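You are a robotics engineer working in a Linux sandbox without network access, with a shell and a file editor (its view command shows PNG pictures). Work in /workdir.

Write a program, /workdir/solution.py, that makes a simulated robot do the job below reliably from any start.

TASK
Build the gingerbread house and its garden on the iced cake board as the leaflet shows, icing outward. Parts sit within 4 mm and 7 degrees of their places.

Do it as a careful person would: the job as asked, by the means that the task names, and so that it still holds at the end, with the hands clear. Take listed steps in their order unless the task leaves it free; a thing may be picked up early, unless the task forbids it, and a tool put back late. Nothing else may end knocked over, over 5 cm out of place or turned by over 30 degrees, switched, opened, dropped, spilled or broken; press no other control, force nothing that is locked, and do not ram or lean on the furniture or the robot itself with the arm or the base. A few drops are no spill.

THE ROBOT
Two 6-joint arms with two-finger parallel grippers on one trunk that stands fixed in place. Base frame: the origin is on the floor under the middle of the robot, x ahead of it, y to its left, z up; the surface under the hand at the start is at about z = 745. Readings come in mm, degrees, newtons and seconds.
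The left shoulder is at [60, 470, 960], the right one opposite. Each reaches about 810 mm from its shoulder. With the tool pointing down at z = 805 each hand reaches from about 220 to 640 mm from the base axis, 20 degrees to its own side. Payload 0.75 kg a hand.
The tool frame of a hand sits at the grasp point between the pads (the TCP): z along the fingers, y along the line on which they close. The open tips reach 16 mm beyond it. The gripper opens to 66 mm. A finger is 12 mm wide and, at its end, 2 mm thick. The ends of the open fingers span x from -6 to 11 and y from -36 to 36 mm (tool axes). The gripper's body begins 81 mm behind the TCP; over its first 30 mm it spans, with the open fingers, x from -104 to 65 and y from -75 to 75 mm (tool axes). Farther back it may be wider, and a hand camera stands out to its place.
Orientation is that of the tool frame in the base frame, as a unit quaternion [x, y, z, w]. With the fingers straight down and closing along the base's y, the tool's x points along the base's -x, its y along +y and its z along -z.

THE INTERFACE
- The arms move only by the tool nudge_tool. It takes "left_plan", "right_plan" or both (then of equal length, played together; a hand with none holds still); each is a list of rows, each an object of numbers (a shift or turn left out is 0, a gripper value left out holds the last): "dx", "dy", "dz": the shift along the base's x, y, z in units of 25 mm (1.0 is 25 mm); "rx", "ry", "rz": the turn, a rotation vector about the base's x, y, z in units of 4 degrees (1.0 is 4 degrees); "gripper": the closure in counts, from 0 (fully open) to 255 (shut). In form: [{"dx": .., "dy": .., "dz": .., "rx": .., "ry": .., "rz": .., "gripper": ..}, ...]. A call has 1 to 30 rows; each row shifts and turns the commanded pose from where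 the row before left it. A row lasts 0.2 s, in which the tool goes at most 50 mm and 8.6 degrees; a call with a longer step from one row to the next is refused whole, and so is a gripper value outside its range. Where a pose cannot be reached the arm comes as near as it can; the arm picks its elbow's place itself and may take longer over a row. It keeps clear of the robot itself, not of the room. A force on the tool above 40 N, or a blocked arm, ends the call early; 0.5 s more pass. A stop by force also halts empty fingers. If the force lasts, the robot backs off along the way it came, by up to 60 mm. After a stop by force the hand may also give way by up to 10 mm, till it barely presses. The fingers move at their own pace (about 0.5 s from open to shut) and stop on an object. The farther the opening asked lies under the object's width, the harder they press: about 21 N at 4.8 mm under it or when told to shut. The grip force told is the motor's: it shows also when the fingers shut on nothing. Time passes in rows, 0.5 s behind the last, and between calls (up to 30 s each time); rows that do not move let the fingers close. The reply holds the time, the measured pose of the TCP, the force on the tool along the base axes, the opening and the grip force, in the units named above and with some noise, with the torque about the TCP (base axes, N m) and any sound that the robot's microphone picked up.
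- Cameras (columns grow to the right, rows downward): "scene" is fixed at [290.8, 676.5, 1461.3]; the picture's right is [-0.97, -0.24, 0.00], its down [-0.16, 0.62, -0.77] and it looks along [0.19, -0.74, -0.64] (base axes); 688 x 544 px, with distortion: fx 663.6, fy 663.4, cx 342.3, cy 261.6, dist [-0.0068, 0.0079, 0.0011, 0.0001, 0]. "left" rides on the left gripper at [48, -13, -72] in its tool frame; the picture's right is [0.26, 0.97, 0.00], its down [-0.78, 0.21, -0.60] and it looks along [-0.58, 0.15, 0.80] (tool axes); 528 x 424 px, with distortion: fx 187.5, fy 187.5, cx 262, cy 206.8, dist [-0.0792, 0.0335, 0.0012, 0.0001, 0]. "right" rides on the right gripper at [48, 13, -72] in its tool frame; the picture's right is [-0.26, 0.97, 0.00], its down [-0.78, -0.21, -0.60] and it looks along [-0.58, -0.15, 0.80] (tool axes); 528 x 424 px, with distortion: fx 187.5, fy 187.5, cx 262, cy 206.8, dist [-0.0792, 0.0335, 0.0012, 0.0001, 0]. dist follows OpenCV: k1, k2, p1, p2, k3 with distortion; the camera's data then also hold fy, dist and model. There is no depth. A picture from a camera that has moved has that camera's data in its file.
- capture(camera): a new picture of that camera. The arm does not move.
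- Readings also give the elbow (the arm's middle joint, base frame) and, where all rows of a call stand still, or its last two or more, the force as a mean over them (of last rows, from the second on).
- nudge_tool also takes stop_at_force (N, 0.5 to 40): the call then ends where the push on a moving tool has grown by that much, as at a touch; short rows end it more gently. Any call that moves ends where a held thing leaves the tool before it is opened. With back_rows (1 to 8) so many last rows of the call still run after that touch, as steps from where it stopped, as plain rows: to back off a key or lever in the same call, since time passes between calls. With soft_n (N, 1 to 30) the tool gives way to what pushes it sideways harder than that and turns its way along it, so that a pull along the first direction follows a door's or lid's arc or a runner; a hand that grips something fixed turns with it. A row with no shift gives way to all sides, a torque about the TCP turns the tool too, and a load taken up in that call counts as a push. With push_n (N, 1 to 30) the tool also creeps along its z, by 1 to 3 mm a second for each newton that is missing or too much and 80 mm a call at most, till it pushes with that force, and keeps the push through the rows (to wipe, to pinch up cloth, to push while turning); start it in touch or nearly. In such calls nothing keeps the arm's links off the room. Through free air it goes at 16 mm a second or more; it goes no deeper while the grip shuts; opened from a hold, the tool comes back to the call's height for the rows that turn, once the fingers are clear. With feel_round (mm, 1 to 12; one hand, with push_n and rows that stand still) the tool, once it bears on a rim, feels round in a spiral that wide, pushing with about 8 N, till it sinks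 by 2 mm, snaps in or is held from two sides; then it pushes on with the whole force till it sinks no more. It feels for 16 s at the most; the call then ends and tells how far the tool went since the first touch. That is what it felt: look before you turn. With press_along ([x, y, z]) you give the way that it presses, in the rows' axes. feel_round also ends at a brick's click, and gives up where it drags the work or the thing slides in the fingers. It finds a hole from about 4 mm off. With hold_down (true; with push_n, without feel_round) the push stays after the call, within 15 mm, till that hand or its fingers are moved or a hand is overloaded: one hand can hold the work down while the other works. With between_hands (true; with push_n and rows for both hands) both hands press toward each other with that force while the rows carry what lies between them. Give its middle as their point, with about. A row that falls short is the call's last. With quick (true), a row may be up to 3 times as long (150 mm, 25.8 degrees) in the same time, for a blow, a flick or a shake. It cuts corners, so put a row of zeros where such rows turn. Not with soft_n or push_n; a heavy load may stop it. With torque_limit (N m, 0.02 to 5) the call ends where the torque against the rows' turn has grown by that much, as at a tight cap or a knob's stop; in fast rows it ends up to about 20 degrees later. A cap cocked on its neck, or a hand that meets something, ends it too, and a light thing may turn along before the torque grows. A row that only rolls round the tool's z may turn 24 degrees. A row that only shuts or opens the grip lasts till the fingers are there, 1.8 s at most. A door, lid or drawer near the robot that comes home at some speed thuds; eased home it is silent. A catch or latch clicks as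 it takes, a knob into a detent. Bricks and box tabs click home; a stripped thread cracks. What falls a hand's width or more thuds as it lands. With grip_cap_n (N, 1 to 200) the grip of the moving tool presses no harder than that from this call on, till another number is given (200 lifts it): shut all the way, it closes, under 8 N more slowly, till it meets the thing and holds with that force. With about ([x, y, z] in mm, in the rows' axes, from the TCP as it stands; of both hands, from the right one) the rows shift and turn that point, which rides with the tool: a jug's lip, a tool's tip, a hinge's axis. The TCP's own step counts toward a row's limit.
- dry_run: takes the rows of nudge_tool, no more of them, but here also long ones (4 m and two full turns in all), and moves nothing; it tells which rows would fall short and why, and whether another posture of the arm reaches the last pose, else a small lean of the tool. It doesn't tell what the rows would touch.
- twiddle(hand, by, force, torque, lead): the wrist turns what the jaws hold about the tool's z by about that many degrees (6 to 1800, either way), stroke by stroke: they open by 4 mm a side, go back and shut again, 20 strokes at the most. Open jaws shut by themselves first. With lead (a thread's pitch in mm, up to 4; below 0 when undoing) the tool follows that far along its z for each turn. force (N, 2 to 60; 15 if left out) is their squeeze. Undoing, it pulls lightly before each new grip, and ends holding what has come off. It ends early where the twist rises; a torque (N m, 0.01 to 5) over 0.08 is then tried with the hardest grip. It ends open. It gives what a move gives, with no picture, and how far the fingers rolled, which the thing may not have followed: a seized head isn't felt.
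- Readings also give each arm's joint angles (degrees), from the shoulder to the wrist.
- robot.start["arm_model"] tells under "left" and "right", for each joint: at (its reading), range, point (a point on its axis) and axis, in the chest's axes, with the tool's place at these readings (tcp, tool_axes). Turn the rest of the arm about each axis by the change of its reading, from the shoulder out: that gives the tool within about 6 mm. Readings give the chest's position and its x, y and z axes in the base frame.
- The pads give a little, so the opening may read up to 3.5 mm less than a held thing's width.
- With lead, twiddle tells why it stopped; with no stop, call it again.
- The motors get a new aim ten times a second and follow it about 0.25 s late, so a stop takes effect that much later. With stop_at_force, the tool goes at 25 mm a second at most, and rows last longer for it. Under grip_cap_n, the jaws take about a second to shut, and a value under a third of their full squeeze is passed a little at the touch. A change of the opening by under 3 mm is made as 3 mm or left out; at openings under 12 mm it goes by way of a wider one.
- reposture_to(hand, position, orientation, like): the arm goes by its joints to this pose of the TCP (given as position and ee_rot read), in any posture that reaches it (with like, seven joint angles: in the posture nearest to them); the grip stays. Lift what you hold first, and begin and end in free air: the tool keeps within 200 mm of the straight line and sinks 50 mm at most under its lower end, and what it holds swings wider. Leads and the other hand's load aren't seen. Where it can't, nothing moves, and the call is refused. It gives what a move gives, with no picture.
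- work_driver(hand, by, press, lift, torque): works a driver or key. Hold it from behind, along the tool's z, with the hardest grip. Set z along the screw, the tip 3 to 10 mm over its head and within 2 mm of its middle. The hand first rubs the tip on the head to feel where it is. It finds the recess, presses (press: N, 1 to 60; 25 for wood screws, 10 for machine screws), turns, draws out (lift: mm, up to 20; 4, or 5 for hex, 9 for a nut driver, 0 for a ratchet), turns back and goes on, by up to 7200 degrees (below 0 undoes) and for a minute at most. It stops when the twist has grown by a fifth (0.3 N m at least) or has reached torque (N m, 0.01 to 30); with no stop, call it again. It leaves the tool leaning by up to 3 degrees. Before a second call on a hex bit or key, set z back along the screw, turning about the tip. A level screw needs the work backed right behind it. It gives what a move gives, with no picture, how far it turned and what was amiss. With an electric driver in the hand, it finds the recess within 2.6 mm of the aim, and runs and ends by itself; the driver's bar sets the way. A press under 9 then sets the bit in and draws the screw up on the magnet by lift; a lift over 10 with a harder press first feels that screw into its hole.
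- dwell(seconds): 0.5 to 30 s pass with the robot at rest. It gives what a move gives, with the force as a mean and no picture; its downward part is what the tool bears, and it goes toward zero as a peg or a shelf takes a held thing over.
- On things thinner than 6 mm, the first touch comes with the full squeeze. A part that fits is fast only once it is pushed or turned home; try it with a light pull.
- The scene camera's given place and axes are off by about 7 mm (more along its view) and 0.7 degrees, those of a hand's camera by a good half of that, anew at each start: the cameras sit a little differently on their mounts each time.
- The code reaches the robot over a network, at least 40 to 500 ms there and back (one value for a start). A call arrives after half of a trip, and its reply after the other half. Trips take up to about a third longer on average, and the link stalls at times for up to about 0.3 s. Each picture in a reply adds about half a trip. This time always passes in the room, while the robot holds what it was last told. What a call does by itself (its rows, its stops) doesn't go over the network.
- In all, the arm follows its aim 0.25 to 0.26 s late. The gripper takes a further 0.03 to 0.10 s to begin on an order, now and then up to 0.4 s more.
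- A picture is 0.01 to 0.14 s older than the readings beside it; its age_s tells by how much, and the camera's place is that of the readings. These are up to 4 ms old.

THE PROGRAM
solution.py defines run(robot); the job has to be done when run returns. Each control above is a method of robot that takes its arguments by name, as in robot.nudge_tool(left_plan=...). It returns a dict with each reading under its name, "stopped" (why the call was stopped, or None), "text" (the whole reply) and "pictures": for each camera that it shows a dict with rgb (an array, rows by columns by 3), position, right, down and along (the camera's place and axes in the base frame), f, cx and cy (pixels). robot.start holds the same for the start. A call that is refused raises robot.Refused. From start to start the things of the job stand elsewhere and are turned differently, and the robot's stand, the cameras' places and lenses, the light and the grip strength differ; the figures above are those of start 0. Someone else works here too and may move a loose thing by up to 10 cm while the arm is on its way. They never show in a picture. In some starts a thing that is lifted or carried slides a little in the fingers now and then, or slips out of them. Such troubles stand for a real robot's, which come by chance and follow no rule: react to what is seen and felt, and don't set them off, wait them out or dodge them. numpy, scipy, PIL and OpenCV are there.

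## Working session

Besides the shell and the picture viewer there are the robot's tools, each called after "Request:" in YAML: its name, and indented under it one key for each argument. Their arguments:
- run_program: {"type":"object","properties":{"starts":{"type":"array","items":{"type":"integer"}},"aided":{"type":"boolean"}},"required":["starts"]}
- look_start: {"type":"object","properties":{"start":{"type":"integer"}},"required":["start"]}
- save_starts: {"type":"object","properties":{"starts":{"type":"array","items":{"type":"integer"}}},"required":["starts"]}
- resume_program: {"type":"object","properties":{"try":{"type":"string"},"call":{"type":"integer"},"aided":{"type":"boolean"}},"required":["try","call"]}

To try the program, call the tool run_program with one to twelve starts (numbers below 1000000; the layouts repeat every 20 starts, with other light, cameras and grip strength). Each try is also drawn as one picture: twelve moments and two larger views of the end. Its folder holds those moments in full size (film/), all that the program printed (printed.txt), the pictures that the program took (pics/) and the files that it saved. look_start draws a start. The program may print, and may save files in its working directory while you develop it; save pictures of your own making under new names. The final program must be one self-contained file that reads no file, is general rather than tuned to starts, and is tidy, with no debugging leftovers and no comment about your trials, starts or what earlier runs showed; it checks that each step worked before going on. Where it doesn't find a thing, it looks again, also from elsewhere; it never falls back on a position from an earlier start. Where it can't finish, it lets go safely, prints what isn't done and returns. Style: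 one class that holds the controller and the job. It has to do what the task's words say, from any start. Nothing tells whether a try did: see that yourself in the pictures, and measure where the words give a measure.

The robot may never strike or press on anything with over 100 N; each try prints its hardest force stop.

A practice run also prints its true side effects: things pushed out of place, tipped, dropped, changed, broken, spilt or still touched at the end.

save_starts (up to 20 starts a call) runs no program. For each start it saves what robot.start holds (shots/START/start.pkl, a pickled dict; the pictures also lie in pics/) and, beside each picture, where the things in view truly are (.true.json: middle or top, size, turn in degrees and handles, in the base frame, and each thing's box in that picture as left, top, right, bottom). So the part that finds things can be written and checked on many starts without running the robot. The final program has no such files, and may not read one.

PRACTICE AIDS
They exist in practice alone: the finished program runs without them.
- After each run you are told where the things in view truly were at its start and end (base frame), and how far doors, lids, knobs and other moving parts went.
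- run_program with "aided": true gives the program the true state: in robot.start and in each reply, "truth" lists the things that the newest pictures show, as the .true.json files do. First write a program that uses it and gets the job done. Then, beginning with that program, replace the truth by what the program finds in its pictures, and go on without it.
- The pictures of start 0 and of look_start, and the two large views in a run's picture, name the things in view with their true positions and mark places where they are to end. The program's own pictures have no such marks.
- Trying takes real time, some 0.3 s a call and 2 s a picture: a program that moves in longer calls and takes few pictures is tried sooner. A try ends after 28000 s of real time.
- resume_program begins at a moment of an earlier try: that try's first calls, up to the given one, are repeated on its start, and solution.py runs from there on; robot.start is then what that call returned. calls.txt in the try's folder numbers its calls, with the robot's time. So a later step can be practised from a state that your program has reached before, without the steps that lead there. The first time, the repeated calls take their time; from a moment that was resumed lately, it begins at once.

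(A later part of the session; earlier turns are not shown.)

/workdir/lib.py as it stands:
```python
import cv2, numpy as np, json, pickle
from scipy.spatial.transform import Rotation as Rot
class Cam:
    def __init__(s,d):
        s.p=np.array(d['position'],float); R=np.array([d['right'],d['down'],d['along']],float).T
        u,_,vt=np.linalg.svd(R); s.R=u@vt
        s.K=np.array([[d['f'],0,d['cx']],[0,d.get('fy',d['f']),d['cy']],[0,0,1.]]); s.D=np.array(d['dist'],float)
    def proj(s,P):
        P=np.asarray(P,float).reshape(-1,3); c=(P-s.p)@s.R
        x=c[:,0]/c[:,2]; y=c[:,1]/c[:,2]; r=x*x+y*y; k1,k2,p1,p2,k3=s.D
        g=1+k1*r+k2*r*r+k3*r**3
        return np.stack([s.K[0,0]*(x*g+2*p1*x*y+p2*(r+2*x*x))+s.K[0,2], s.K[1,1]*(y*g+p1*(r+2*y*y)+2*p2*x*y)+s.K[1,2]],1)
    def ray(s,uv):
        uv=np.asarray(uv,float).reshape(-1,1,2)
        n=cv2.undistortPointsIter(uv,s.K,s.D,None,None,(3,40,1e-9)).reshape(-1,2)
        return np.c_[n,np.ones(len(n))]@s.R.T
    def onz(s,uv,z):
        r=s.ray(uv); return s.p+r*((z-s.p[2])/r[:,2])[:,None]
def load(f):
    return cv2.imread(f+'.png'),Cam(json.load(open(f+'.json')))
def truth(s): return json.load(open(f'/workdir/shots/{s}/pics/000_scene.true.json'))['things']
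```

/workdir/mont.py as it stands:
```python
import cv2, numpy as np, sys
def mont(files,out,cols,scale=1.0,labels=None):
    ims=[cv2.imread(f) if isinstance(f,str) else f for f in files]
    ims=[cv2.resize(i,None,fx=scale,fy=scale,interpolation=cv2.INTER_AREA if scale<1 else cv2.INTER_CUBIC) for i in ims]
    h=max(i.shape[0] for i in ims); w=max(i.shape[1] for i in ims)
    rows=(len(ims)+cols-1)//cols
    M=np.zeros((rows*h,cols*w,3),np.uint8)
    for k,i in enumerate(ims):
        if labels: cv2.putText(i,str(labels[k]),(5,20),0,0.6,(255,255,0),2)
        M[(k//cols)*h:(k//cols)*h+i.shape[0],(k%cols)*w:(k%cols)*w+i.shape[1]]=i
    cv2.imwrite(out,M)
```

Request:
run_program:
  starts: [9,6,12]
  aided: true

```text
start 9: the program ran to its end; ended at 91 s after 79 calls; force stops 0; side effects: none; picture: runs/005_start9/film.png
truly, at the start (base frame, mm): iced cake board middle [431.0, -3.0, 756.0], turned 2.0 degrees; gingerbread wall middle [339.0, 282.0, 782.0], turned -95.0 degrees; door gable middle [443.0, 272.0, 817.0], turned -95.0 degrees; gingerbread roof panel middle [546.0, 262.0, 803.0], turned -95.0 degrees; gingerbread wall middle [391.0, 277.0, 782.0], turned -95.0 degrees; window gable middle [495.0, 267.0, 817.0], turned -95.0 degrees; gingerbread roof panel middle [598.0, 257.0, 803.0], turned -95.0 degrees; green tree cookie middle [447.0, -259.0, 788.0], turned -95.0 degrees; white tree cookie middle [547.0, -268.0, 796.0], turned -95.0 degrees; green tree cookie middle [497.0, -263.0, 788.0], turned -95.0 degrees; white tree cookie middle [597.0, -272.0, 796.0], turned -95.0 degrees; peppermint stick middle [486.0, -352.0, 768.0], turned -91.0 degrees; lollipop middle [551.0, -175.0, 753.0], turned -134.0 degrees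; lollipop middle [337.0, -477.0, 753.0], turned -152.0 degrees; red gumdrop middle [409.0, -164.0, 756.0], turned 53.0 degrees; yellow gumdrop middle [300.0, -279.0, 756.0], turned -28.0 degrees
truly, at the end (base frame, mm): iced cake board middle [431.0, -3.0, 756.0], turned 2.0 degrees; gingerbread wall middle [339.0, 282.0, 782.0], turned -95.0 degrees; door gable middle [443.0, 272.0, 817.0], turned -95.0 degrees; gingerbread roof panel middle [546.0, 262.0, 803.0], turned -95.0 degrees; gingerbread wall middle [391.0, 277.0, 782.0], turned -95.0 degrees; window gable middle [495.0, 267.0, 817.0], turned -95.0 degrees; gingerbread roof panel middle [598.0, 257.0, 803.0], turned -95.0 degrees; green tree cookie middle [447.0, -259.0, 788.0], turned -95.0 degrees; green tree cookie middle [498.0, -264.0, 788.0], turned -95.0 degrees; white tree cookie middle [597.0, -272.0, 796.0], turned -95.0 degrees; peppermint stick middle [486.0, -352.0, 768.0], turned -91.0 degrees; lollipop middle [551.0, -175.0, 753.0], turned -134.0 degrees; lollipop middle [337.0, -477.0, 753.0], turned -152.0 degrees; red gumdrop middle [409.0, -164.0, 756.0], turned 53.0 degrees; yellow gumdrop middle [300.0, -279.0, 756.0], turned -28.0 degrees; green gumdrop middle [556.0, -460.0, 756.0], turned 170.0 degrees
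] [ 0.6  0.2 -0.2] F [10.0, 1.2, 2.0] gap 66.0 None []
left t 50.8 cmd [ 356.9   91.4 1016. ] err [-2.3  4.2  1.6] [-0.5  0.9  0.6] F [-9.5, 11.7, -5.9] gap 66.0 None []
  real 3.34 1.09
left t 52.1 cmd [369.3  75.7 916. ] err [-5.6  6.1  3.6] [-0.4  0.9  0.2] F [-11.8, 15.8, -2.4] gap 66.0 None []
  real 1.23 1.04
left t 53.2 cmd [369.3  75.7 856. ] err [ -5.    7.  -14.3] [1.4 2.3 0. ] F [10.1, -14.0, -4.2] gap 66.0 None []
  real 1.07 1.0
left t 55.3 cmd [362.5  19.5 856. ] err [-2.2  5.8  0.2] [-0.1  0.1 -0.1] F [-10.1, 13.7, 0.9] gap 66.0 None []
  real 1.81 1.5
left t 57.0 cmd [346.8   7.2 856. ] err [-3.5  5.7  1.5] [ 0.4 -0.7 -0.1] F [-8.2, 15.7, -0.2] gap 66.0 None []
  real 1.51 1.03
left t 61.5 cmd [425.4  68.9 856. ] err [-5.8  1.1  1.1] [0.4 1.8 0.1] F [-12.9, 14.7, -0.4] gap 66.0 None []
  real 3.72 1.71
left t 63.2 cmd [435.   89.1 876. ] err [ -5.    4.3 -16.1] [2.5 3.1 0.9] F [13.8, -15.3, -2.3] gap 66.0 None []
  real 1.51 1.07
left t 66.7 cmd [381.6  59.9 876. ] err [ -3.7   5.  -12.8] [ 0.9  2.2 -0.4] F [9.6, -10.9, -2.7] gap 66.0 None []
  real 3.21 1.48
left t 68.2 cmd [455.7 -34.5 896. ] err [-4.1  4.4 -4.3] [-0.2  1.1 -0.4] F [-12.5, 15.5, -0.9] gap 66.0 None []
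  real 1.43 0.99
left t 72.8 cmd [468.  -50.2 896. ] err [-5.4  2.8 -2.3] [2.  1.  0.5] F [-3.6, 4.4, 2.2] gap 66.0 None []
  real 4.04 1.71
left t 77.5 cmd [ 356.9   91.4 1016. ] err [ -1.2  -0.9 -12.5] [ 1.   1.8 -0.6] F [11.4, -16.8, 3.5] gap 66.0 None []
  real 4.37 1.01
left t 79.8 cmd [319.1 283.7 920. ] err [-1.2 -3.   0.1] [ 0.   0.9 -0.5] F [9.3, -7.9, -0.3] gap 66.0 None []
left t 81.2 cmd [319.1 283.7 850. ] err [-2.6  2.   8.9] [-0.8 -0.2 -0. ] F [2.4, -1.0, 5.9] gap 66.0 None []
left t 82.9 cmd [319.1 283.7 820. ] err [-0.2  1.2  6.8] [-1.2  0.2 -0.1] F [2.4, -0.2, 3.8] gap 66.0 None []
left t 84.7 cmd [398.8 276.8 870. ] err [-5.8  2.8  5.3] [-0.6  0.2 -0.8] F [-8.1, 5.4, 0.4] gap 66.0 None []
left t 85.8 cmd [398.8 276.8 910. ] err [-7.   4.9 -7.9] [ 0.5  1.4 -0.2] F [0.2, -0.3, -8.7] gap 66.0 None []
left t 87.4 cmd [398.8 276.8 910. ] err [-5.   3.3  3.4] [-0.7 -0.1 -0.3] F [-11.0, 5.9, -1.2] gap 66.0 None []
left t 88.8 cmd [458.5 271.5 930. ] err [-9.6  2.1  0.6] [-0.5  1.  -0.3] F [-10.7, 5.4, -0.7] gap 66.0 None []
left t 89.8 cmd [508.4 267.2 930. ] err [-6.   3.3  1.1] [-0.6  0.5 -0.2] F [-13.5, 6.0, -2.0] gap 66.0 None []
left t 91.0 cmd [558.2 262.8 930. ] err [-7.6  4.4  1. ] [-0.5  0.6 -0.3] F [-15.5, 5.3, -2.4] gap 66.0 None []
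134.96805834770203

start 6: the program ran to its end; ended at 99 s after 75 calls; force stops 0; side effects: none; picture: runs/005_start6/film.png
truly, at the start (base frame, mm): iced cake board middle [434.0, -19.0, 756.0], turned 8.0 degrees; gingerbread wall middle [302.0, 209.0, 782.0], turned -71.0 degrees; door gable middle [400.0, 242.0, 817.0], turned -71.0 degrees; gingerbread roof panel middle [499.0, 276.0, 803.0], turned -71.0 degrees; gingerbread wall middle [351.0, 225.0, 782.0], turned -71.0 degrees; window gable middle [450.0, 259.0, 817.0], turned -71.0 degrees; gingerbread roof panel middle [548.0, 293.0, 803.0], turned -71.0 degrees; green tree cookie middle [420.0, -263.0, 788.0], turned -94.0 degrees; white tree cookie middle [520.0, -270.0, 796.0], turned -94.0 degrees; green tree cookie middle [470.0, -266.0, 788.0], turned -94.0 degrees; white tree cookie middle [570.0, -273.0, 796.0], turned -94.0 degrees; peppermint stick middle [513.0, -351.0, 768.0], turned -86.0 degrees; lollipop middle [715.0, -187.0, 753.0], turned -1.0 degrees; lollipop middle [324.0, -257.0, 753.0], turned -23.0 degrees; red gumdrop middle [316.0, -478.0, 756.0], turned -154.0 degrees; yellow gumdrop middle [327.0, -189.0, 756.0], turned 21.0 degrees
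truly, at the end (base frame, mm): iced cake board middle [434.0, -19.0, 756.0], turned 8.0 degrees; gingerbread wall middle [302.0, 209.0, 782.0], turned -71.0 degrees; door gable middle [400.0, 242.0, 817.0], turned -71.0 degrees; gingerbread roof panel middle [499.0, 276.0, 803.0], turned -71.0 degrees; gingerbread wall middle [351.0, 225.0, 782.0], turned -71.0 degrees; window gable middle [450.0, 259.0, 817.0], turned -71.0 degrees; gingerbread roof panel middle [548.0, 293.0, 803.0], turned -71.0 degrees; green tree cookie middle [420.0, -263.0, 788.0], turned -94.0 degrees; white tree cookie middle [520.0, -270.0, 796.0], turned -94.0 degrees; green tree cookie middle [470.0, -266.0, 788.0], turned -94.0 degrees; white tree cookie middle [570.0, -273.0, 796.0], turned -94.0 degrees; peppermint stick middle [513.0, -351.0, 768.0], turned -86.0 degrees; lollipop middle [715.0, -187.0, 753.0], turned -1.0 degrees; lollipop middle [324.0, -257.0, 753.0], turned -23.0 degrees; red gumdrop middle [316.0, -478.0, 756.0], turned -154.0 degrees; yellow gumdrop middle [327.0, -189.0, 756.0], turned 21.0 degrees
 [0.6 0.3 0.2] F [9.7, 1.3, 2.0] gap 65.9 None []
left t 52.0 cmd [ 361.1   76.3 1016. ] err [-0.5  4.3  0.1] [-0.4  0.8  0.4] F [-13.7, 17.8, -8.7] gap 65.9 None []
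  real 3.01 1.72
left t 53.6 cmd [373.2  60.4 916. ] err [-1.1  3.4  1.4] [-0.3  0.8  0.1] F [-14.7, 21.2, -4.0] gap 65.9 None []
  real 1.36 1.21
left t 55.0 cmd [373.2  60.4 856. ] err [ -2.6   5.3 -14.4] [1.3 2.2 0.2] F [12.8, -16.4, -3.6] gap 65.9 None []
  real 1.17 1.05
left t 57.6 cmd [365.8   4.4 856. ] err [-2.3  5.   0.1] [ 0.3 -0.1 -0.2] F [-11.6, 16.4, 0.7] gap 65.9 None []
  real 2.12 1.63
left t 59.6 cmd [349.9  -7.8 856. ] err [-0.7  4.6 -0.4] [ 0.9 -0.5 -0.2] F [-12.3, 19.4, -0.1] gap 65.9 None []
  real 1.65 1.07
left t 64.5 cmd [429.3  53.  856. ] err [-3.4  3.3 -0.5] [0.4 1.6 0.1] F [-15.9, 17.3, -0.6] gap 65.9 None []
  real 4.14 2.11
left t 66.6 cmd [439.1  73.1 876. ] err [ -2.2   4.5 -17.4] [2.2 3.1 0.5] F [16.0, -18.5, -1.1] gap 65.9 None []
  real 1.75 1.1
left t 70.3 cmd [385.4  44.5 876. ] err [ -1.    3.6 -15.4] [ 1.2  1.8 -0.7] F [11.9, -13.9, -3.8] gap 65.9 None []
  real 3.28 1.49
left t 72.2 cmd [458.3 -50.8 896. ] err [-1.5  3.2 -4.5] [-0.1  1.2 -0.6] F [-17.0, 23.3, -2.7] gap 65.9 None []
  real 1.62 1.16
left t 77.0 cmd [470.5 -66.7 896. ] err [-3.   2.1 -2.9] [2.3 1.2 0.4] F [-17.7, 22.5, -2.7] gap 65.9 None []
  real 4.03 1.7
left t 81.8 cmd [ 361.1   76.3 1016. ] err [  1.2  -2.6 -13.9] [ 0.9  1.3 -0.4] F [13.5, -19.9, 5.2] gap 65.9 None []
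  real 4.18 1.12
left t 85.3 cmd [283.1 202.5 920. ] err [-2.2  1.1 -3.1] [ 0.9  0.4 -0.5] F [8.4, -11.2, -0.1] gap 65.9 None []
left t 87.0 cmd [283.1 202.5 850. ] err [-2.4  1.3  8.2] [-0.6 -0.7  0.1] F [1.7, -1.9, 4.6] gap 65.9 None []
left t 89.0 cmd [283.1 202.5 820. ] err [-0.9 -1.2  7.3] [-0.7 -0.4 -0.2] F [1.0, -2.1, 2.9] gap 65.9 None []
left t 91.0 cmd [358.7 228.5 870. ] err [-6.2  5.7 -7.9] [ 1.2  0.4 -0.3] F [-2.3, 2.0, -9.5] gap 65.9 None []
left t 92.4 cmd [358.7 228.5 910. ] err [-4.1  4.5 -8.5] [ 1.4  0.5 -0.2] F [-0.3, 1.8, -8.1] gap 65.9 None []
left t 94.1 cmd [358.7 228.5 910. ] err [-4.6  3.   3.2] [ 0.1 -0.6  0. ] F [-10.0, 7.9, -2.4] gap 65.9 None []
left t 95.9 cmd [415.5 248.1 930. ] err [-5.7  2.3  2.4] [ 0.2  0.3 -0.3] F [-8.0, 6.0, 0.0] gap 65.9 None []
left t 97.3 cmd [462.7 264.3 930. ] err [-5.1  1.4  1.8] [-0.  -0.1 -0.2] F [-13.1, 8.6, -2.4] gap 65.9 None []
left t 98.8 cmd [510.  280.6 930. ] err [-3.8  1.2  1.7] [-0.  -0.  -0.2] F [-15.8, 7.4, -4.0] gap 65.9 None []
139.1574409008026

start 12: the program ran to its end; ended at 99 s after 79 calls; force stops 0; side effects: none; picture: runs/005_start12/film.png
truly, at the start (base frame, mm): iced cake board middle [444.0, -25.0, 756.0], turned 104.0 degrees; gingerbread wall middle [360.0, 260.0, 782.0], turned -93.0 degrees; door gable middle [464.0, 255.0, 817.0], turned -93.0 degrees; gingerbread roof panel middle [568.0, 250.0, 803.0], turned -93.0 degrees; gingerbread wall middle [412.0, 257.0, 782.0], turned -93.0 degrees; window gable middle [516.0, 253.0, 817.0], turned -93.0 degrees; gingerbread roof panel middle [620.0, 248.0, 803.0], turned -93.0 degrees; green tree cookie middle [366.0, -268.0, 788.0], turned -103.0 degrees; white tree cookie middle [463.0,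 -289.0, 796.0], turned -103.0 degrees; green tree cookie middle [415.0, -278.0, 788.0], turned -103.0 degrees; white tree cookie middle [512.0, -300.0, 796.0], turned -103.0 degrees; peppermint stick middle [520.0, -396.0, 768.0], turned -89.0 degrees; lollipop middle [597.0, -320.0, 753.0], turned 108.0 degrees; lollipop middle [339.0, -515.0, 753.0], turned 80.0 degrees; red gumdrop middle [529.0, -514.0, 756.0], turned 2.0 degrees; yellow gumdrop middle [303.0, -337.0, 756.0], turned -137.0 degrees
truly, at the end (base frame, mm): iced cake board middle [444.0, -25.0, 756.0], turned 104.0 degrees; gingerbread wall middle [360.0, 260.0, 782.0], turned -93.0 degrees; gingerbread roof panel middle [568.0, 250.0, 803.0], turned -93.0 degrees; window gable middle [516.0, 253.0, 817.0], turned -93.0 degrees; gingerbread roof panel middle [620.0, 248.0, 803.0], turned -93.0 degrees; green tree cookie middle [366.0, -268.0, 788.0], turned -103.0 degrees; white tree cookie middle [463.0, -289.0, 796.0], turned -103.0 degrees; green tree cookie middle [415.0, -278.0, 788.0], turned -103.0 degrees; white tree cookie middle [508.0, -299.0, 796.0], turned -103.0 degrees; peppermint stick middle [520.0, -396.0, 768.0], turned -89.0 degrees; lollipop middle [597.0, -320.0, 753.0], turned 108.0 degrees; lollipop middle [339.0, -515.0, 753.0], turned 80.0 degrees; red gumdrop middle [529.0, -514.0, 756.0], turned 2.0 degrees; yellow gumdrop middle [303.0, -337.0, 756.0], turned -137.0 degrees; green gumdrop middle [288.0, -457.0, 756.0], turned -116.0 degrees; long slotted holder middle [490.0, 254.0, 758.0], turned -93.0 degrees
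2 0.3] [ 0.7  0.3 -0.2] F [11.2, 1.7, 1.6] gap 65.9 None []
left t 54.2 cmd [ 370.4   69.8 1016. ] err [-1.2  3.7  3.1] [-0.6  0.8  0.8] F [-11.3, 13.5, -5.9] gap 65.9 None []
  real 3.33 1.11
left t 55.8 cmd [382.7  54.  916. ] err [-1.6  2.9  3.2] [-0.7  0.8  0.2] F [-14.7, 20.1, -3.8] gap 65.9 None []
  real 1.25 1.06
left t 57.2 cmd [382.7  54.  856. ] err [ -4.9   6.3 -14.3] [ 1.1  2.2 -0. ] F [13.3, -15.8, -2.8] gap 65.9 None []
  real 1.14 1.43
left t 59.7 cmd [375.6  -2.1 856. ] err [-2.9  4.5  1.4] [ 0.  -0.2 -0.2] F [-10.1, 16.0, -0.2] gap 65.9 None []
  real 2.14 1.04
left t 61.7 cmd [359.8 -14.4 856. ] err [-2.4  3.5  1.5] [ 0.8 -0.9 -0.2] F [-11.7, 18.5, -0.4] gap 65.9 None []
  real 1.75 1.1
left t 66.5 cmd [438.8  46.9 856. ] err [-3.3  1.4  1.7] [0.3 1.8 0.2] F [-4.7, 3.9, 3.1] gap 65.9 None []
  real 4.22 1.66
left t 68.8 cmd [448.5  67.1 876. ] err [ -2.3   3.5 -16.7] [2.1 3.1 0.8] F [15.2, -17.8, -1.7] gap 65.9 None []
  real 1.74 1.12
left t 72.3 cmd [395.   38.2 876. ] err [ -1.9   4.2 -14.4] [ 1.   2.  -0.6] F [10.9, -12.4, -3.3] gap 65.9 None []
  real 3.25 1.5
left t 74.0 cmd [468.5 -56.6 896. ] err [-1.8  4.3 -1.5] [-0.3  0.9 -0.5] F [-13.8, 18.3, -1.4] gap 65.9 None []
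  real 1.35 0.95
left t 78.9 cmd [480.8 -72.4 896. ] err [-3.2  2.2 -5.9] [2.2 1.3 0.2] F [6.9, -9.6, 4.0] gap 65.9 None []
  real 4.52 1.63
left t 83.6 cmd [ 370.4   69.8 1016. ] err [  0.7  -2.4 -13.2] [ 0.8  1.5 -0.5] F [13.6, -18.4, 3.6] gap 65.9 None []
  real 4.11 1.04
left t 86.3 cmd [340. 261. 920.] err [-2.3  0.3 -0.2] [ 0.1  1.  -0.6] F [9.1, -7.4, -0.4] gap 65.9 None []
left t 87.9 cmd [340. 261. 850.] err [-0.4  1.6 10. ] [-0.7 -0.4  0.2] F [2.0, -1.2, 4.9] gap 65.9 None []
left t 89.9 cmd [340. 261. 820.] err [-0.5  0.1  8.7] [-1.3 -0.5 -0.2] F [2.0, 0.8, 3.5] gap 65.9 None []
left t 91.7 cmd [419.9 256.9 870. ] err [-5.7  2.3  3.3] [-0.4 -0.4 -0.5] F [-7.9, 6.3, 1.0] gap 65.9 None []
left t 93.0 cmd [419.9 256.9 910. ] err [-5.6  3.  -9. ] [ 0.5  1.1 -0.3] F [-0.1, -0.4, -7.9] gap 65.9 None []
left t 94.7 cmd [419.9 256.9 910. ] err [-4.2  2.5  4.7] [-0.8 -0.4 -0.1] F [-11.1, 6.0, -1.0] gap 65.9 None []
left t 96.2 cmd [479.8 253.7 930. ] err [-6.9  1.9  2.5] [-0.4  0.5 -0.1] F [-10.9, 5.3, -0.3] gap 65.9 None []
left t 97.5 cmd [529.8 251.1 930. ] err [-5.7  1.6  1.6] [-0.5  0.  -0.2] F [-13.5, 6.9, -3.1] gap 65.9 None []
left t 98.9 cmd [579.7 248.5 930. ] err [-5.   1.2  1.2] [-0.6  0.1 -0.2] F [-17.3, 7.1, -3.2] gap 65.9 None []
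139.27046370506287
```

```bash
cd /workdir; ls runs
```

```text
002_start1
003_start0
004_start0
005_start12
005_start6
005_start9
```

```bash
cd /workdir; python3 -c "
from mont import *
import glob
f=sorted(glob.glob('runs/005_start9/pics/*left.png'))[-8:]+sorted(glob.glob('runs/005_start9/pics/*right.png'))[-7:]
ims=[cv2.rotate(cv2.imread(x),cv2.ROTATE_180) for x in f]
mont(ims,'v/a.png',4,1.0,[x[-13:-4] for x in f])"
```

```text
(no output)
```

View /workdir/v/a.png

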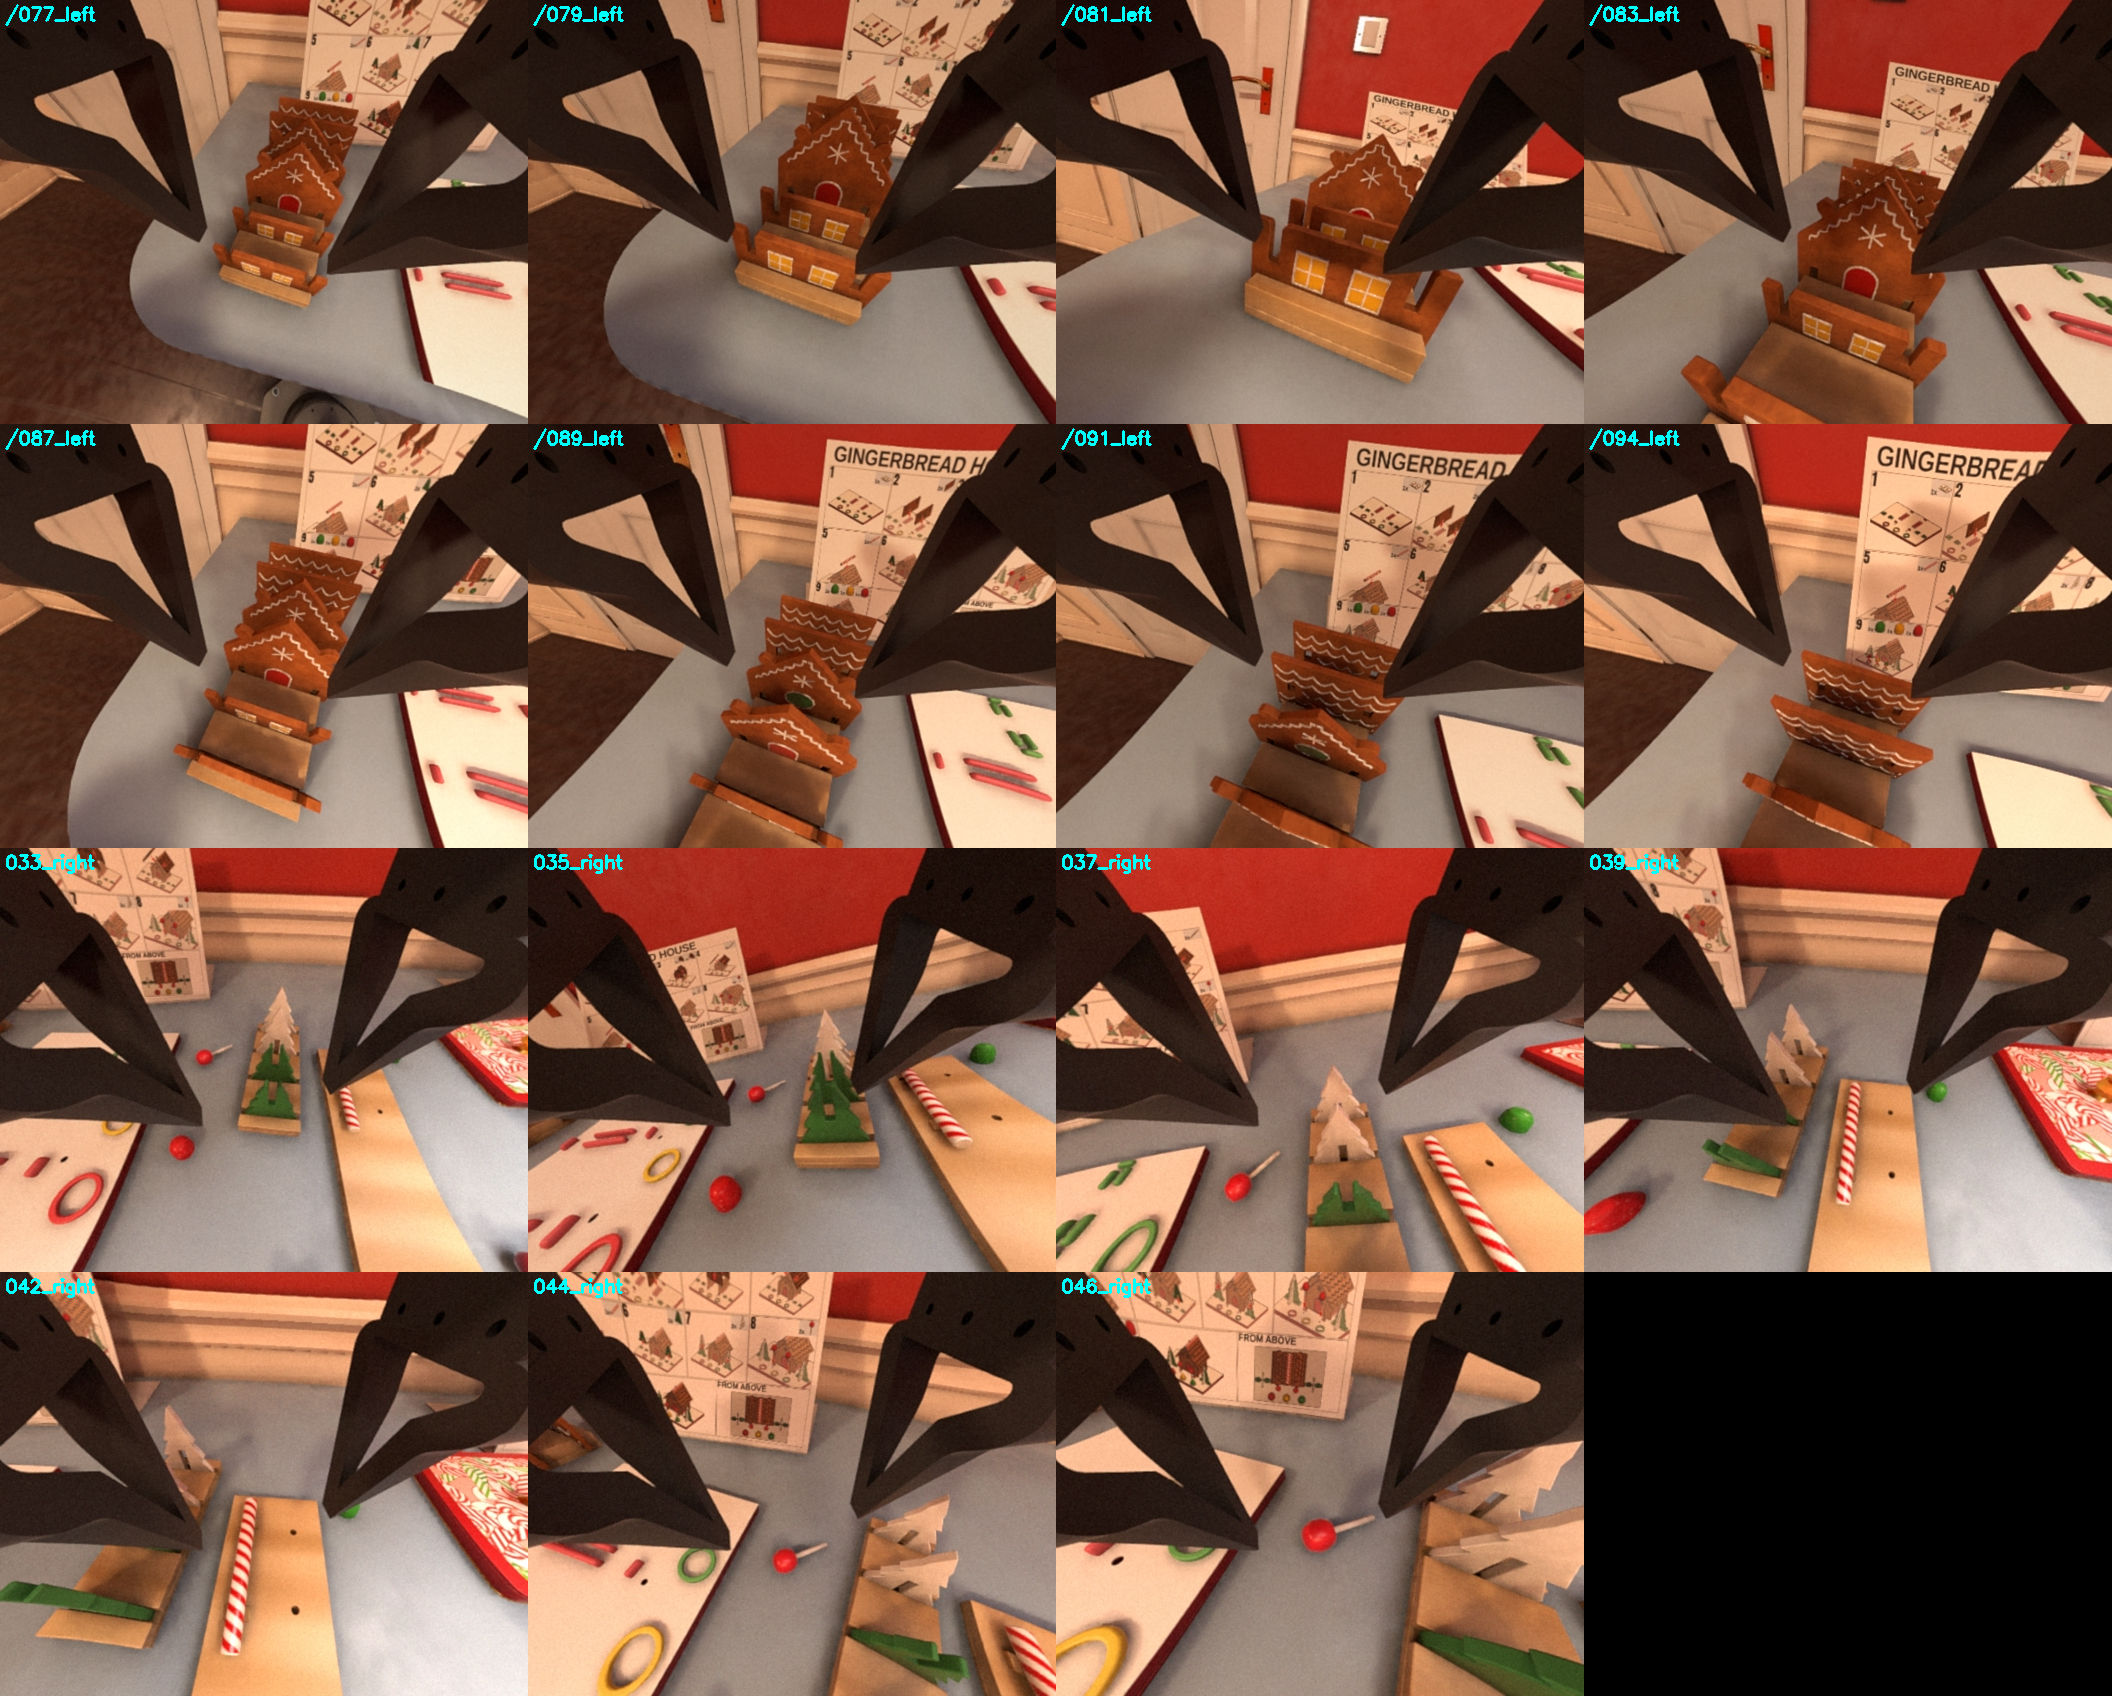

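```bash
cd /workdir; python3 -c "
from mont import *
def c(f,x0,y0,x1,y1,s=4):
    i=cv2.rotate(cv2.imread('runs/005_start9/pics/'+f+'.png'),cv2.ROTATE_180)[y0:y1,x0:x1]
    i=(255*(i/255.)**0.75).astype('uint8')
    return cv2.resize(i,None,fx=s,fy=s,interpolation=cv2.INTER_LANCZOS4)
mont([c('081_left',180,130,420,390),c('083_left',140,150,380,410),],'v/a.png',2)"
```

```text
(no output)
```

View /workdir/v/a.png

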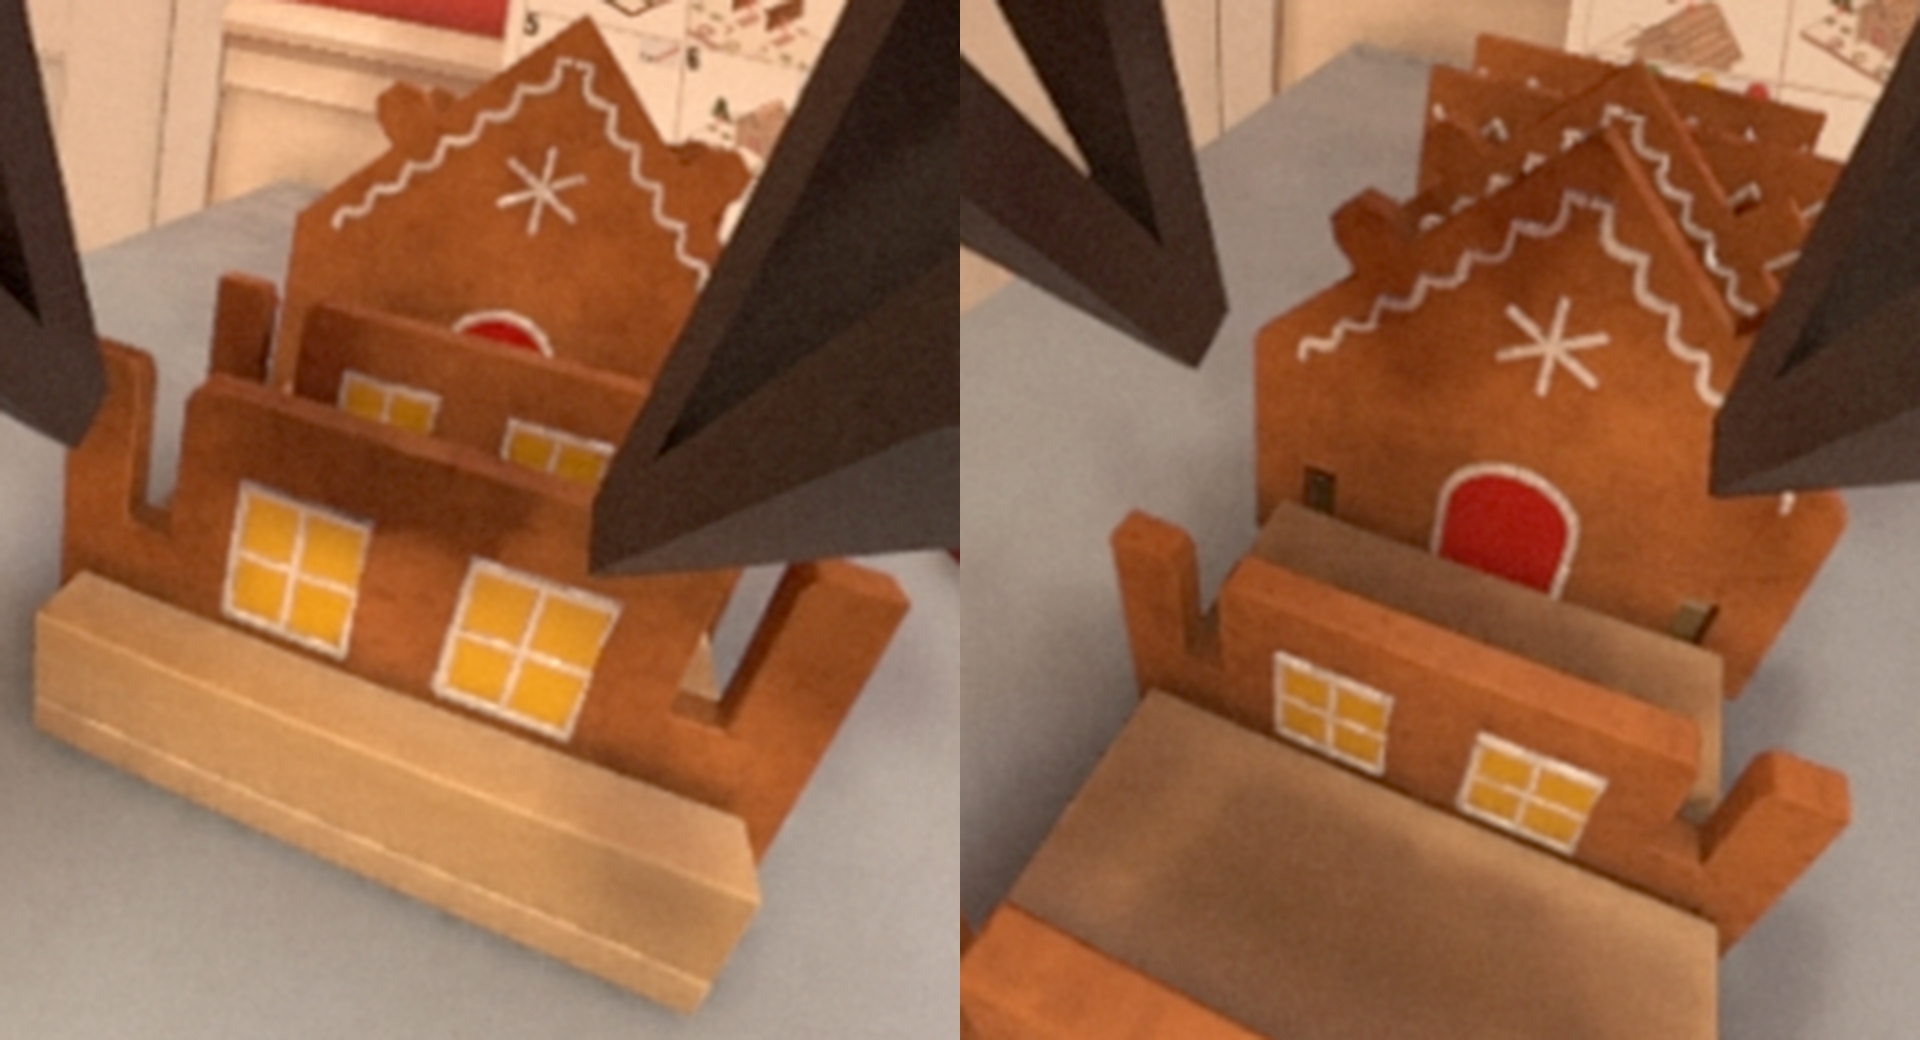

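```bash
cd /workdir; python3 -c "
from mont import *
import glob
f=sorted(glob.glob('runs/005_start12/pics/*right.png'))[1:11]
ims=[cv2.rotate(cv2.imread(x),cv2.ROTATE_180) for x in f]
mont([ims[i] for i in (1,2,3,5,6,7)],'v/a.png',3,1.25,[f[i][-13:-4] for i in (1,2,3,5,6,7)])"
```

```text
(no output)
```

View /workdir/v/a.png

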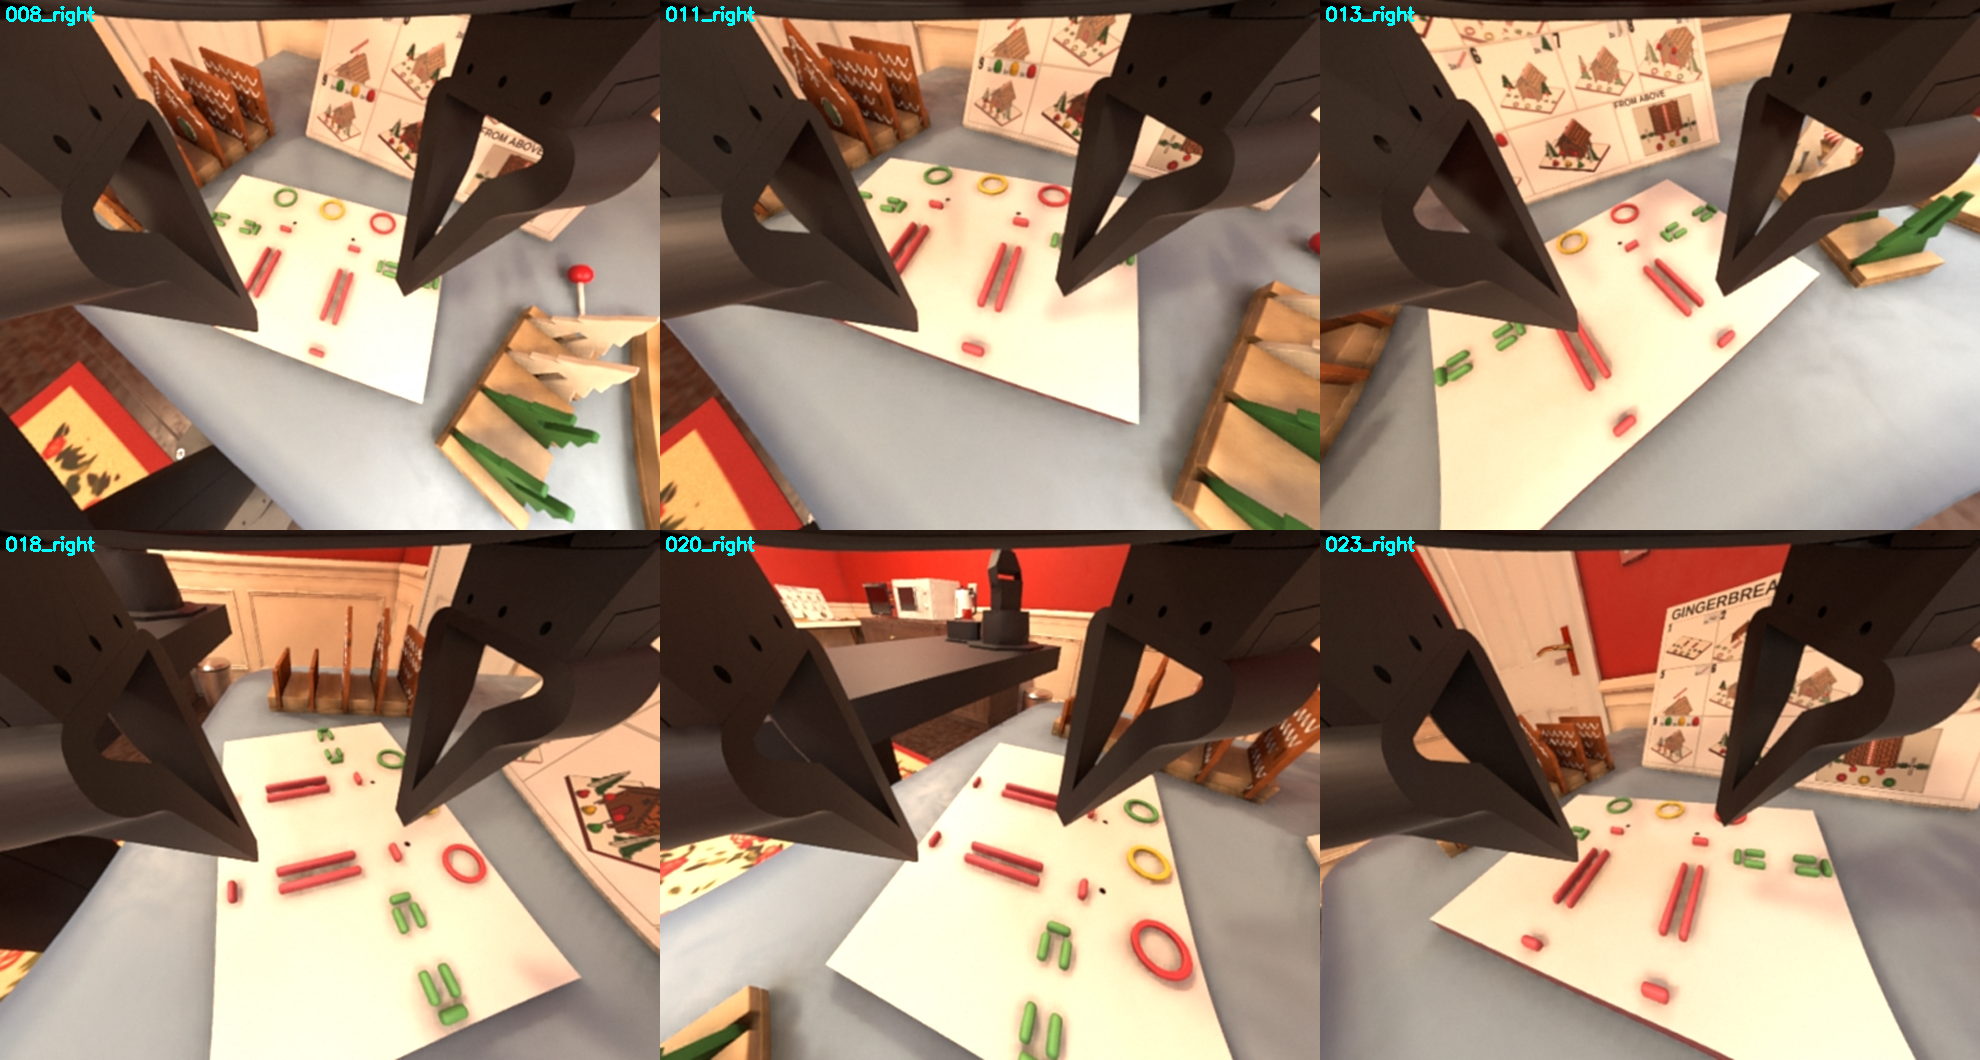

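```bash
cd /workdir; python3 - <<'E'
from lib import *
np.set_printoptions(precision=2,suppress=True,linewidth=190)
for s in range(20):
    d=pickle.load(open(f'shots/{s}/start.pkl','rb')); out=[]
    for h in('left','right'):
        p=d['pictures'][h]; c=Cam(p); R=Rot.from_quat(d[h+'_ee_rot']).as_matrix()
        out+=[((c.p-d[h+'_position'])@R).round(0),(R.T@c.R)[:,2],p['f'],p['cx'],p['cy']]
    print(s,*out,p['dist'][:2],p['rgb'].shape[:2])
E
```

```text
0 [ 48. -13. -73.] [-0.58  0.15  0.8 ] 187.5 262.0 206.8 [ 48.  13. -73.] [-0.58 -0.15  0.8 ] 187.5 262.0 206.8 [-0.08  0.03] (424, 528)
1 [ 48. -12. -73.] [-0.58  0.15  0.8 ] 187.5 262.0 206.8 [ 49.  13. -73.] [-0.58 -0.15  0.8 ] 187.5 262.0 206.8 [-0.08  0.03] (424, 528)
2 [ 48. -13. -73.] [-0.58  0.15  0.8 ] 187.5 262.0 206.8 [ 48.  13. -73.] [-0.58 -0.15  0.8 ] 187.5 262.0 206.8 [-0.08  0.03] (424, 528)
3 [ 48. -14. -73.] [-0.58  0.15  0.8 ] 187.5 262.0 206.8 [ 48.  12. -73.] [-0.58 -0.15  0.8 ] 187.5 262.0 206.8 [-0.08  0.03] (424, 528)
4 [ 48. -12. -73.] [-0.58  0.15  0.8 ] 187.5 262.0 206.8 [ 49.  13. -73.] [-0.58 -0.15  0.8 ] 187.5 262.0 206.8 [-0.08  0.03] (424, 528)
5 [ 49. -13. -73.] [-0.58  0.15  0.8 ] 187.5 262.0 206.8 [ 48.  13. -73.] [-0.58 -0.15  0.8 ] 187.5 262.0 206.8 [-0.08  0.03] (424, 528)
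6 [ 49. -12. -73.] [-0.58  0.15  0.8 ] 187.5 262.0 206.8 [ 49.  13. -73.] [-0.58 -0.15  0.8 ] 187.5 262.0 206.8 [-0.08  0.03] (424, 528)
7 [ 48. -13. -73.] [-0.58  0.15  0.8 ] 187.5 262.0 206.8 [ 48.  13. -73.] [-0.58 -0.15  0.8 ] 187.5 262.0 206.8 [-0.08  0.03] (424, 528)
8 [ 49. -13. -73.] [-0.58  0.15  0.8 ] 187.5 262.0 206.8 [ 49.  12. -73.] [-0.58 -0.15  0.8 ] 187.5 262.0 206.8 [-0.08  0.03] (424, 528)
9 [ 48. -12. -73.] [-0.58  0.15  0.8 ] 187.5 262.0 206.8 [ 48.  13. -73.] [-0.58 -0.15  0.8 ] 187.5 262.0 206.8 [-0.08  0.03] (424, 528)
10 [ 48. -13. -73.] [-0.58  0.16  0.8 ] 187.5 262.0 206.8 [ 48.  13. -73.] [-0.58 -0.15  0.8 ] 187.5 262.0 206.8 [-0.08  0.03] (424, 528)
11 [ 48. -14. -73.] [-0.58  0.15  0.8 ] 187.5 262.0 206.8 [ 48.  12. -73.] [-0.58 -0.15  0.8 ] 187.5 262.0 206.8 [-0.08  0.03] (424, 528)
12 [ 48. -13. -73.] [-0.58  0.15  0.8 ] 187.5 262.0 206.8 [ 48.  13. -73.] [-0.58 -0.15  0.8 ] 187.5 262.0 206.8 [-0.08  0.03] (424, 528)
13 [ 47. -12. -73.] [-0.58  0.15  0.8 ] 187.5 262.0 206.8 [ 48.  13. -73.] [-0.58 -0.15  0.8 ] 187.5 262.0 206.8 [-0.08  0.03] (424, 528)
14 [ 47. -13. -72.] [-0.57  0.15  0.8 ] 187.5 262.0 206.8 [ 48.  13. -73.] [-0.58 -0.15  0.8 ] 187.5 262.0 206.8 [-0.08  0.03] (424, 528)
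15 [ 48. -12. -73.] [-0.58  0.15  0.8 ] 187.5 262.0 206.8 [ 48.  13. -73.] [-0.58 -0.15  0.8 ] 187.5 262.0 206.8 [-0.08  0.03] (424, 528)
16 [ 48. -12. -73.] [-0.58  0.16  0.8 ] 187.5 262.0 206.8 [ 48.  13. -73.] [-0.58 -0.15  0.8 ] 187.5 262.0 206.8 [-0.08  0.03] (424, 528)
17 [ 49. -14. -73.] [-0.58  0.15  0.8 ] 187.5 262.0 206.8 [ 48.  12. -73.] [-0.58 -0.15  0.8 ] 187.5 262.0 206.8 [-0.08  0.03] (424, 528)
18 [ 48. -14. -73.] [-0.58  0.15  0.8 ] 187.5 262.0 206.8 [ 48.  13. -73.] [-0.58 -0.16  0.8 ] 187.5 262.0 206.8 [-0.08  0.03] (424, 528)
19 [ 48. -13. -73.] [-0.58  0.15  0.8 ] 187.5 262.0 206.8 [ 48.  13. -73.] [-0.58 -0.15  0.8 ] 187.5 262.0 206.8 [-0.08  0.03] (424, 528)
```

```bash
cd /workdir
python3 - <<'E'
from lib import *
from mont import *
# rectify by the four board corners
im,c=load('shots/0/pics/000_scene')
src=np.float32([[440.5,282],[259.5,248.5],[207,336],[410.5,381.5]])
print(c.onz(src,757))
S=5
dst=np.float32([[-155,-108],[155,-108],[155,108],[-155,108]])
H=cv2.getPerspectiveTransform(src,(dst*[1,-1]+[165,118]).astype('f4')*S)
o=cv2.warpPerspective(im,H,(330*S,236*S),flags=cv2.INTER_CUBIC)
for x in range(-160,161,20): cv2.line(o,((x+165)*S,0),((x+165)*S,2000),(255,0,0),1); cv2.putText(o,str(x),((x+165)*S+2,15),0,.5,(255,255,255))
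for y in range(-100,101,20): cv2.line(o,(0,(118-y)*S),(2000,(118-y)*S),(255,0,0),1); cv2.putText(o,str(y),(2,(118-y)*S-2),0,.5,(255,255,255))
cv2.imwrite('v/a.png',o)
E
```

```text
[[ 332.48398594 -128.91835973  757.        ]
 [ 641.30442188 -138.99122717  757.        ]
 [ 646.80113463   72.51525359  757.        ]
 [ 344.67946082   83.98644181  757.        ]]
```

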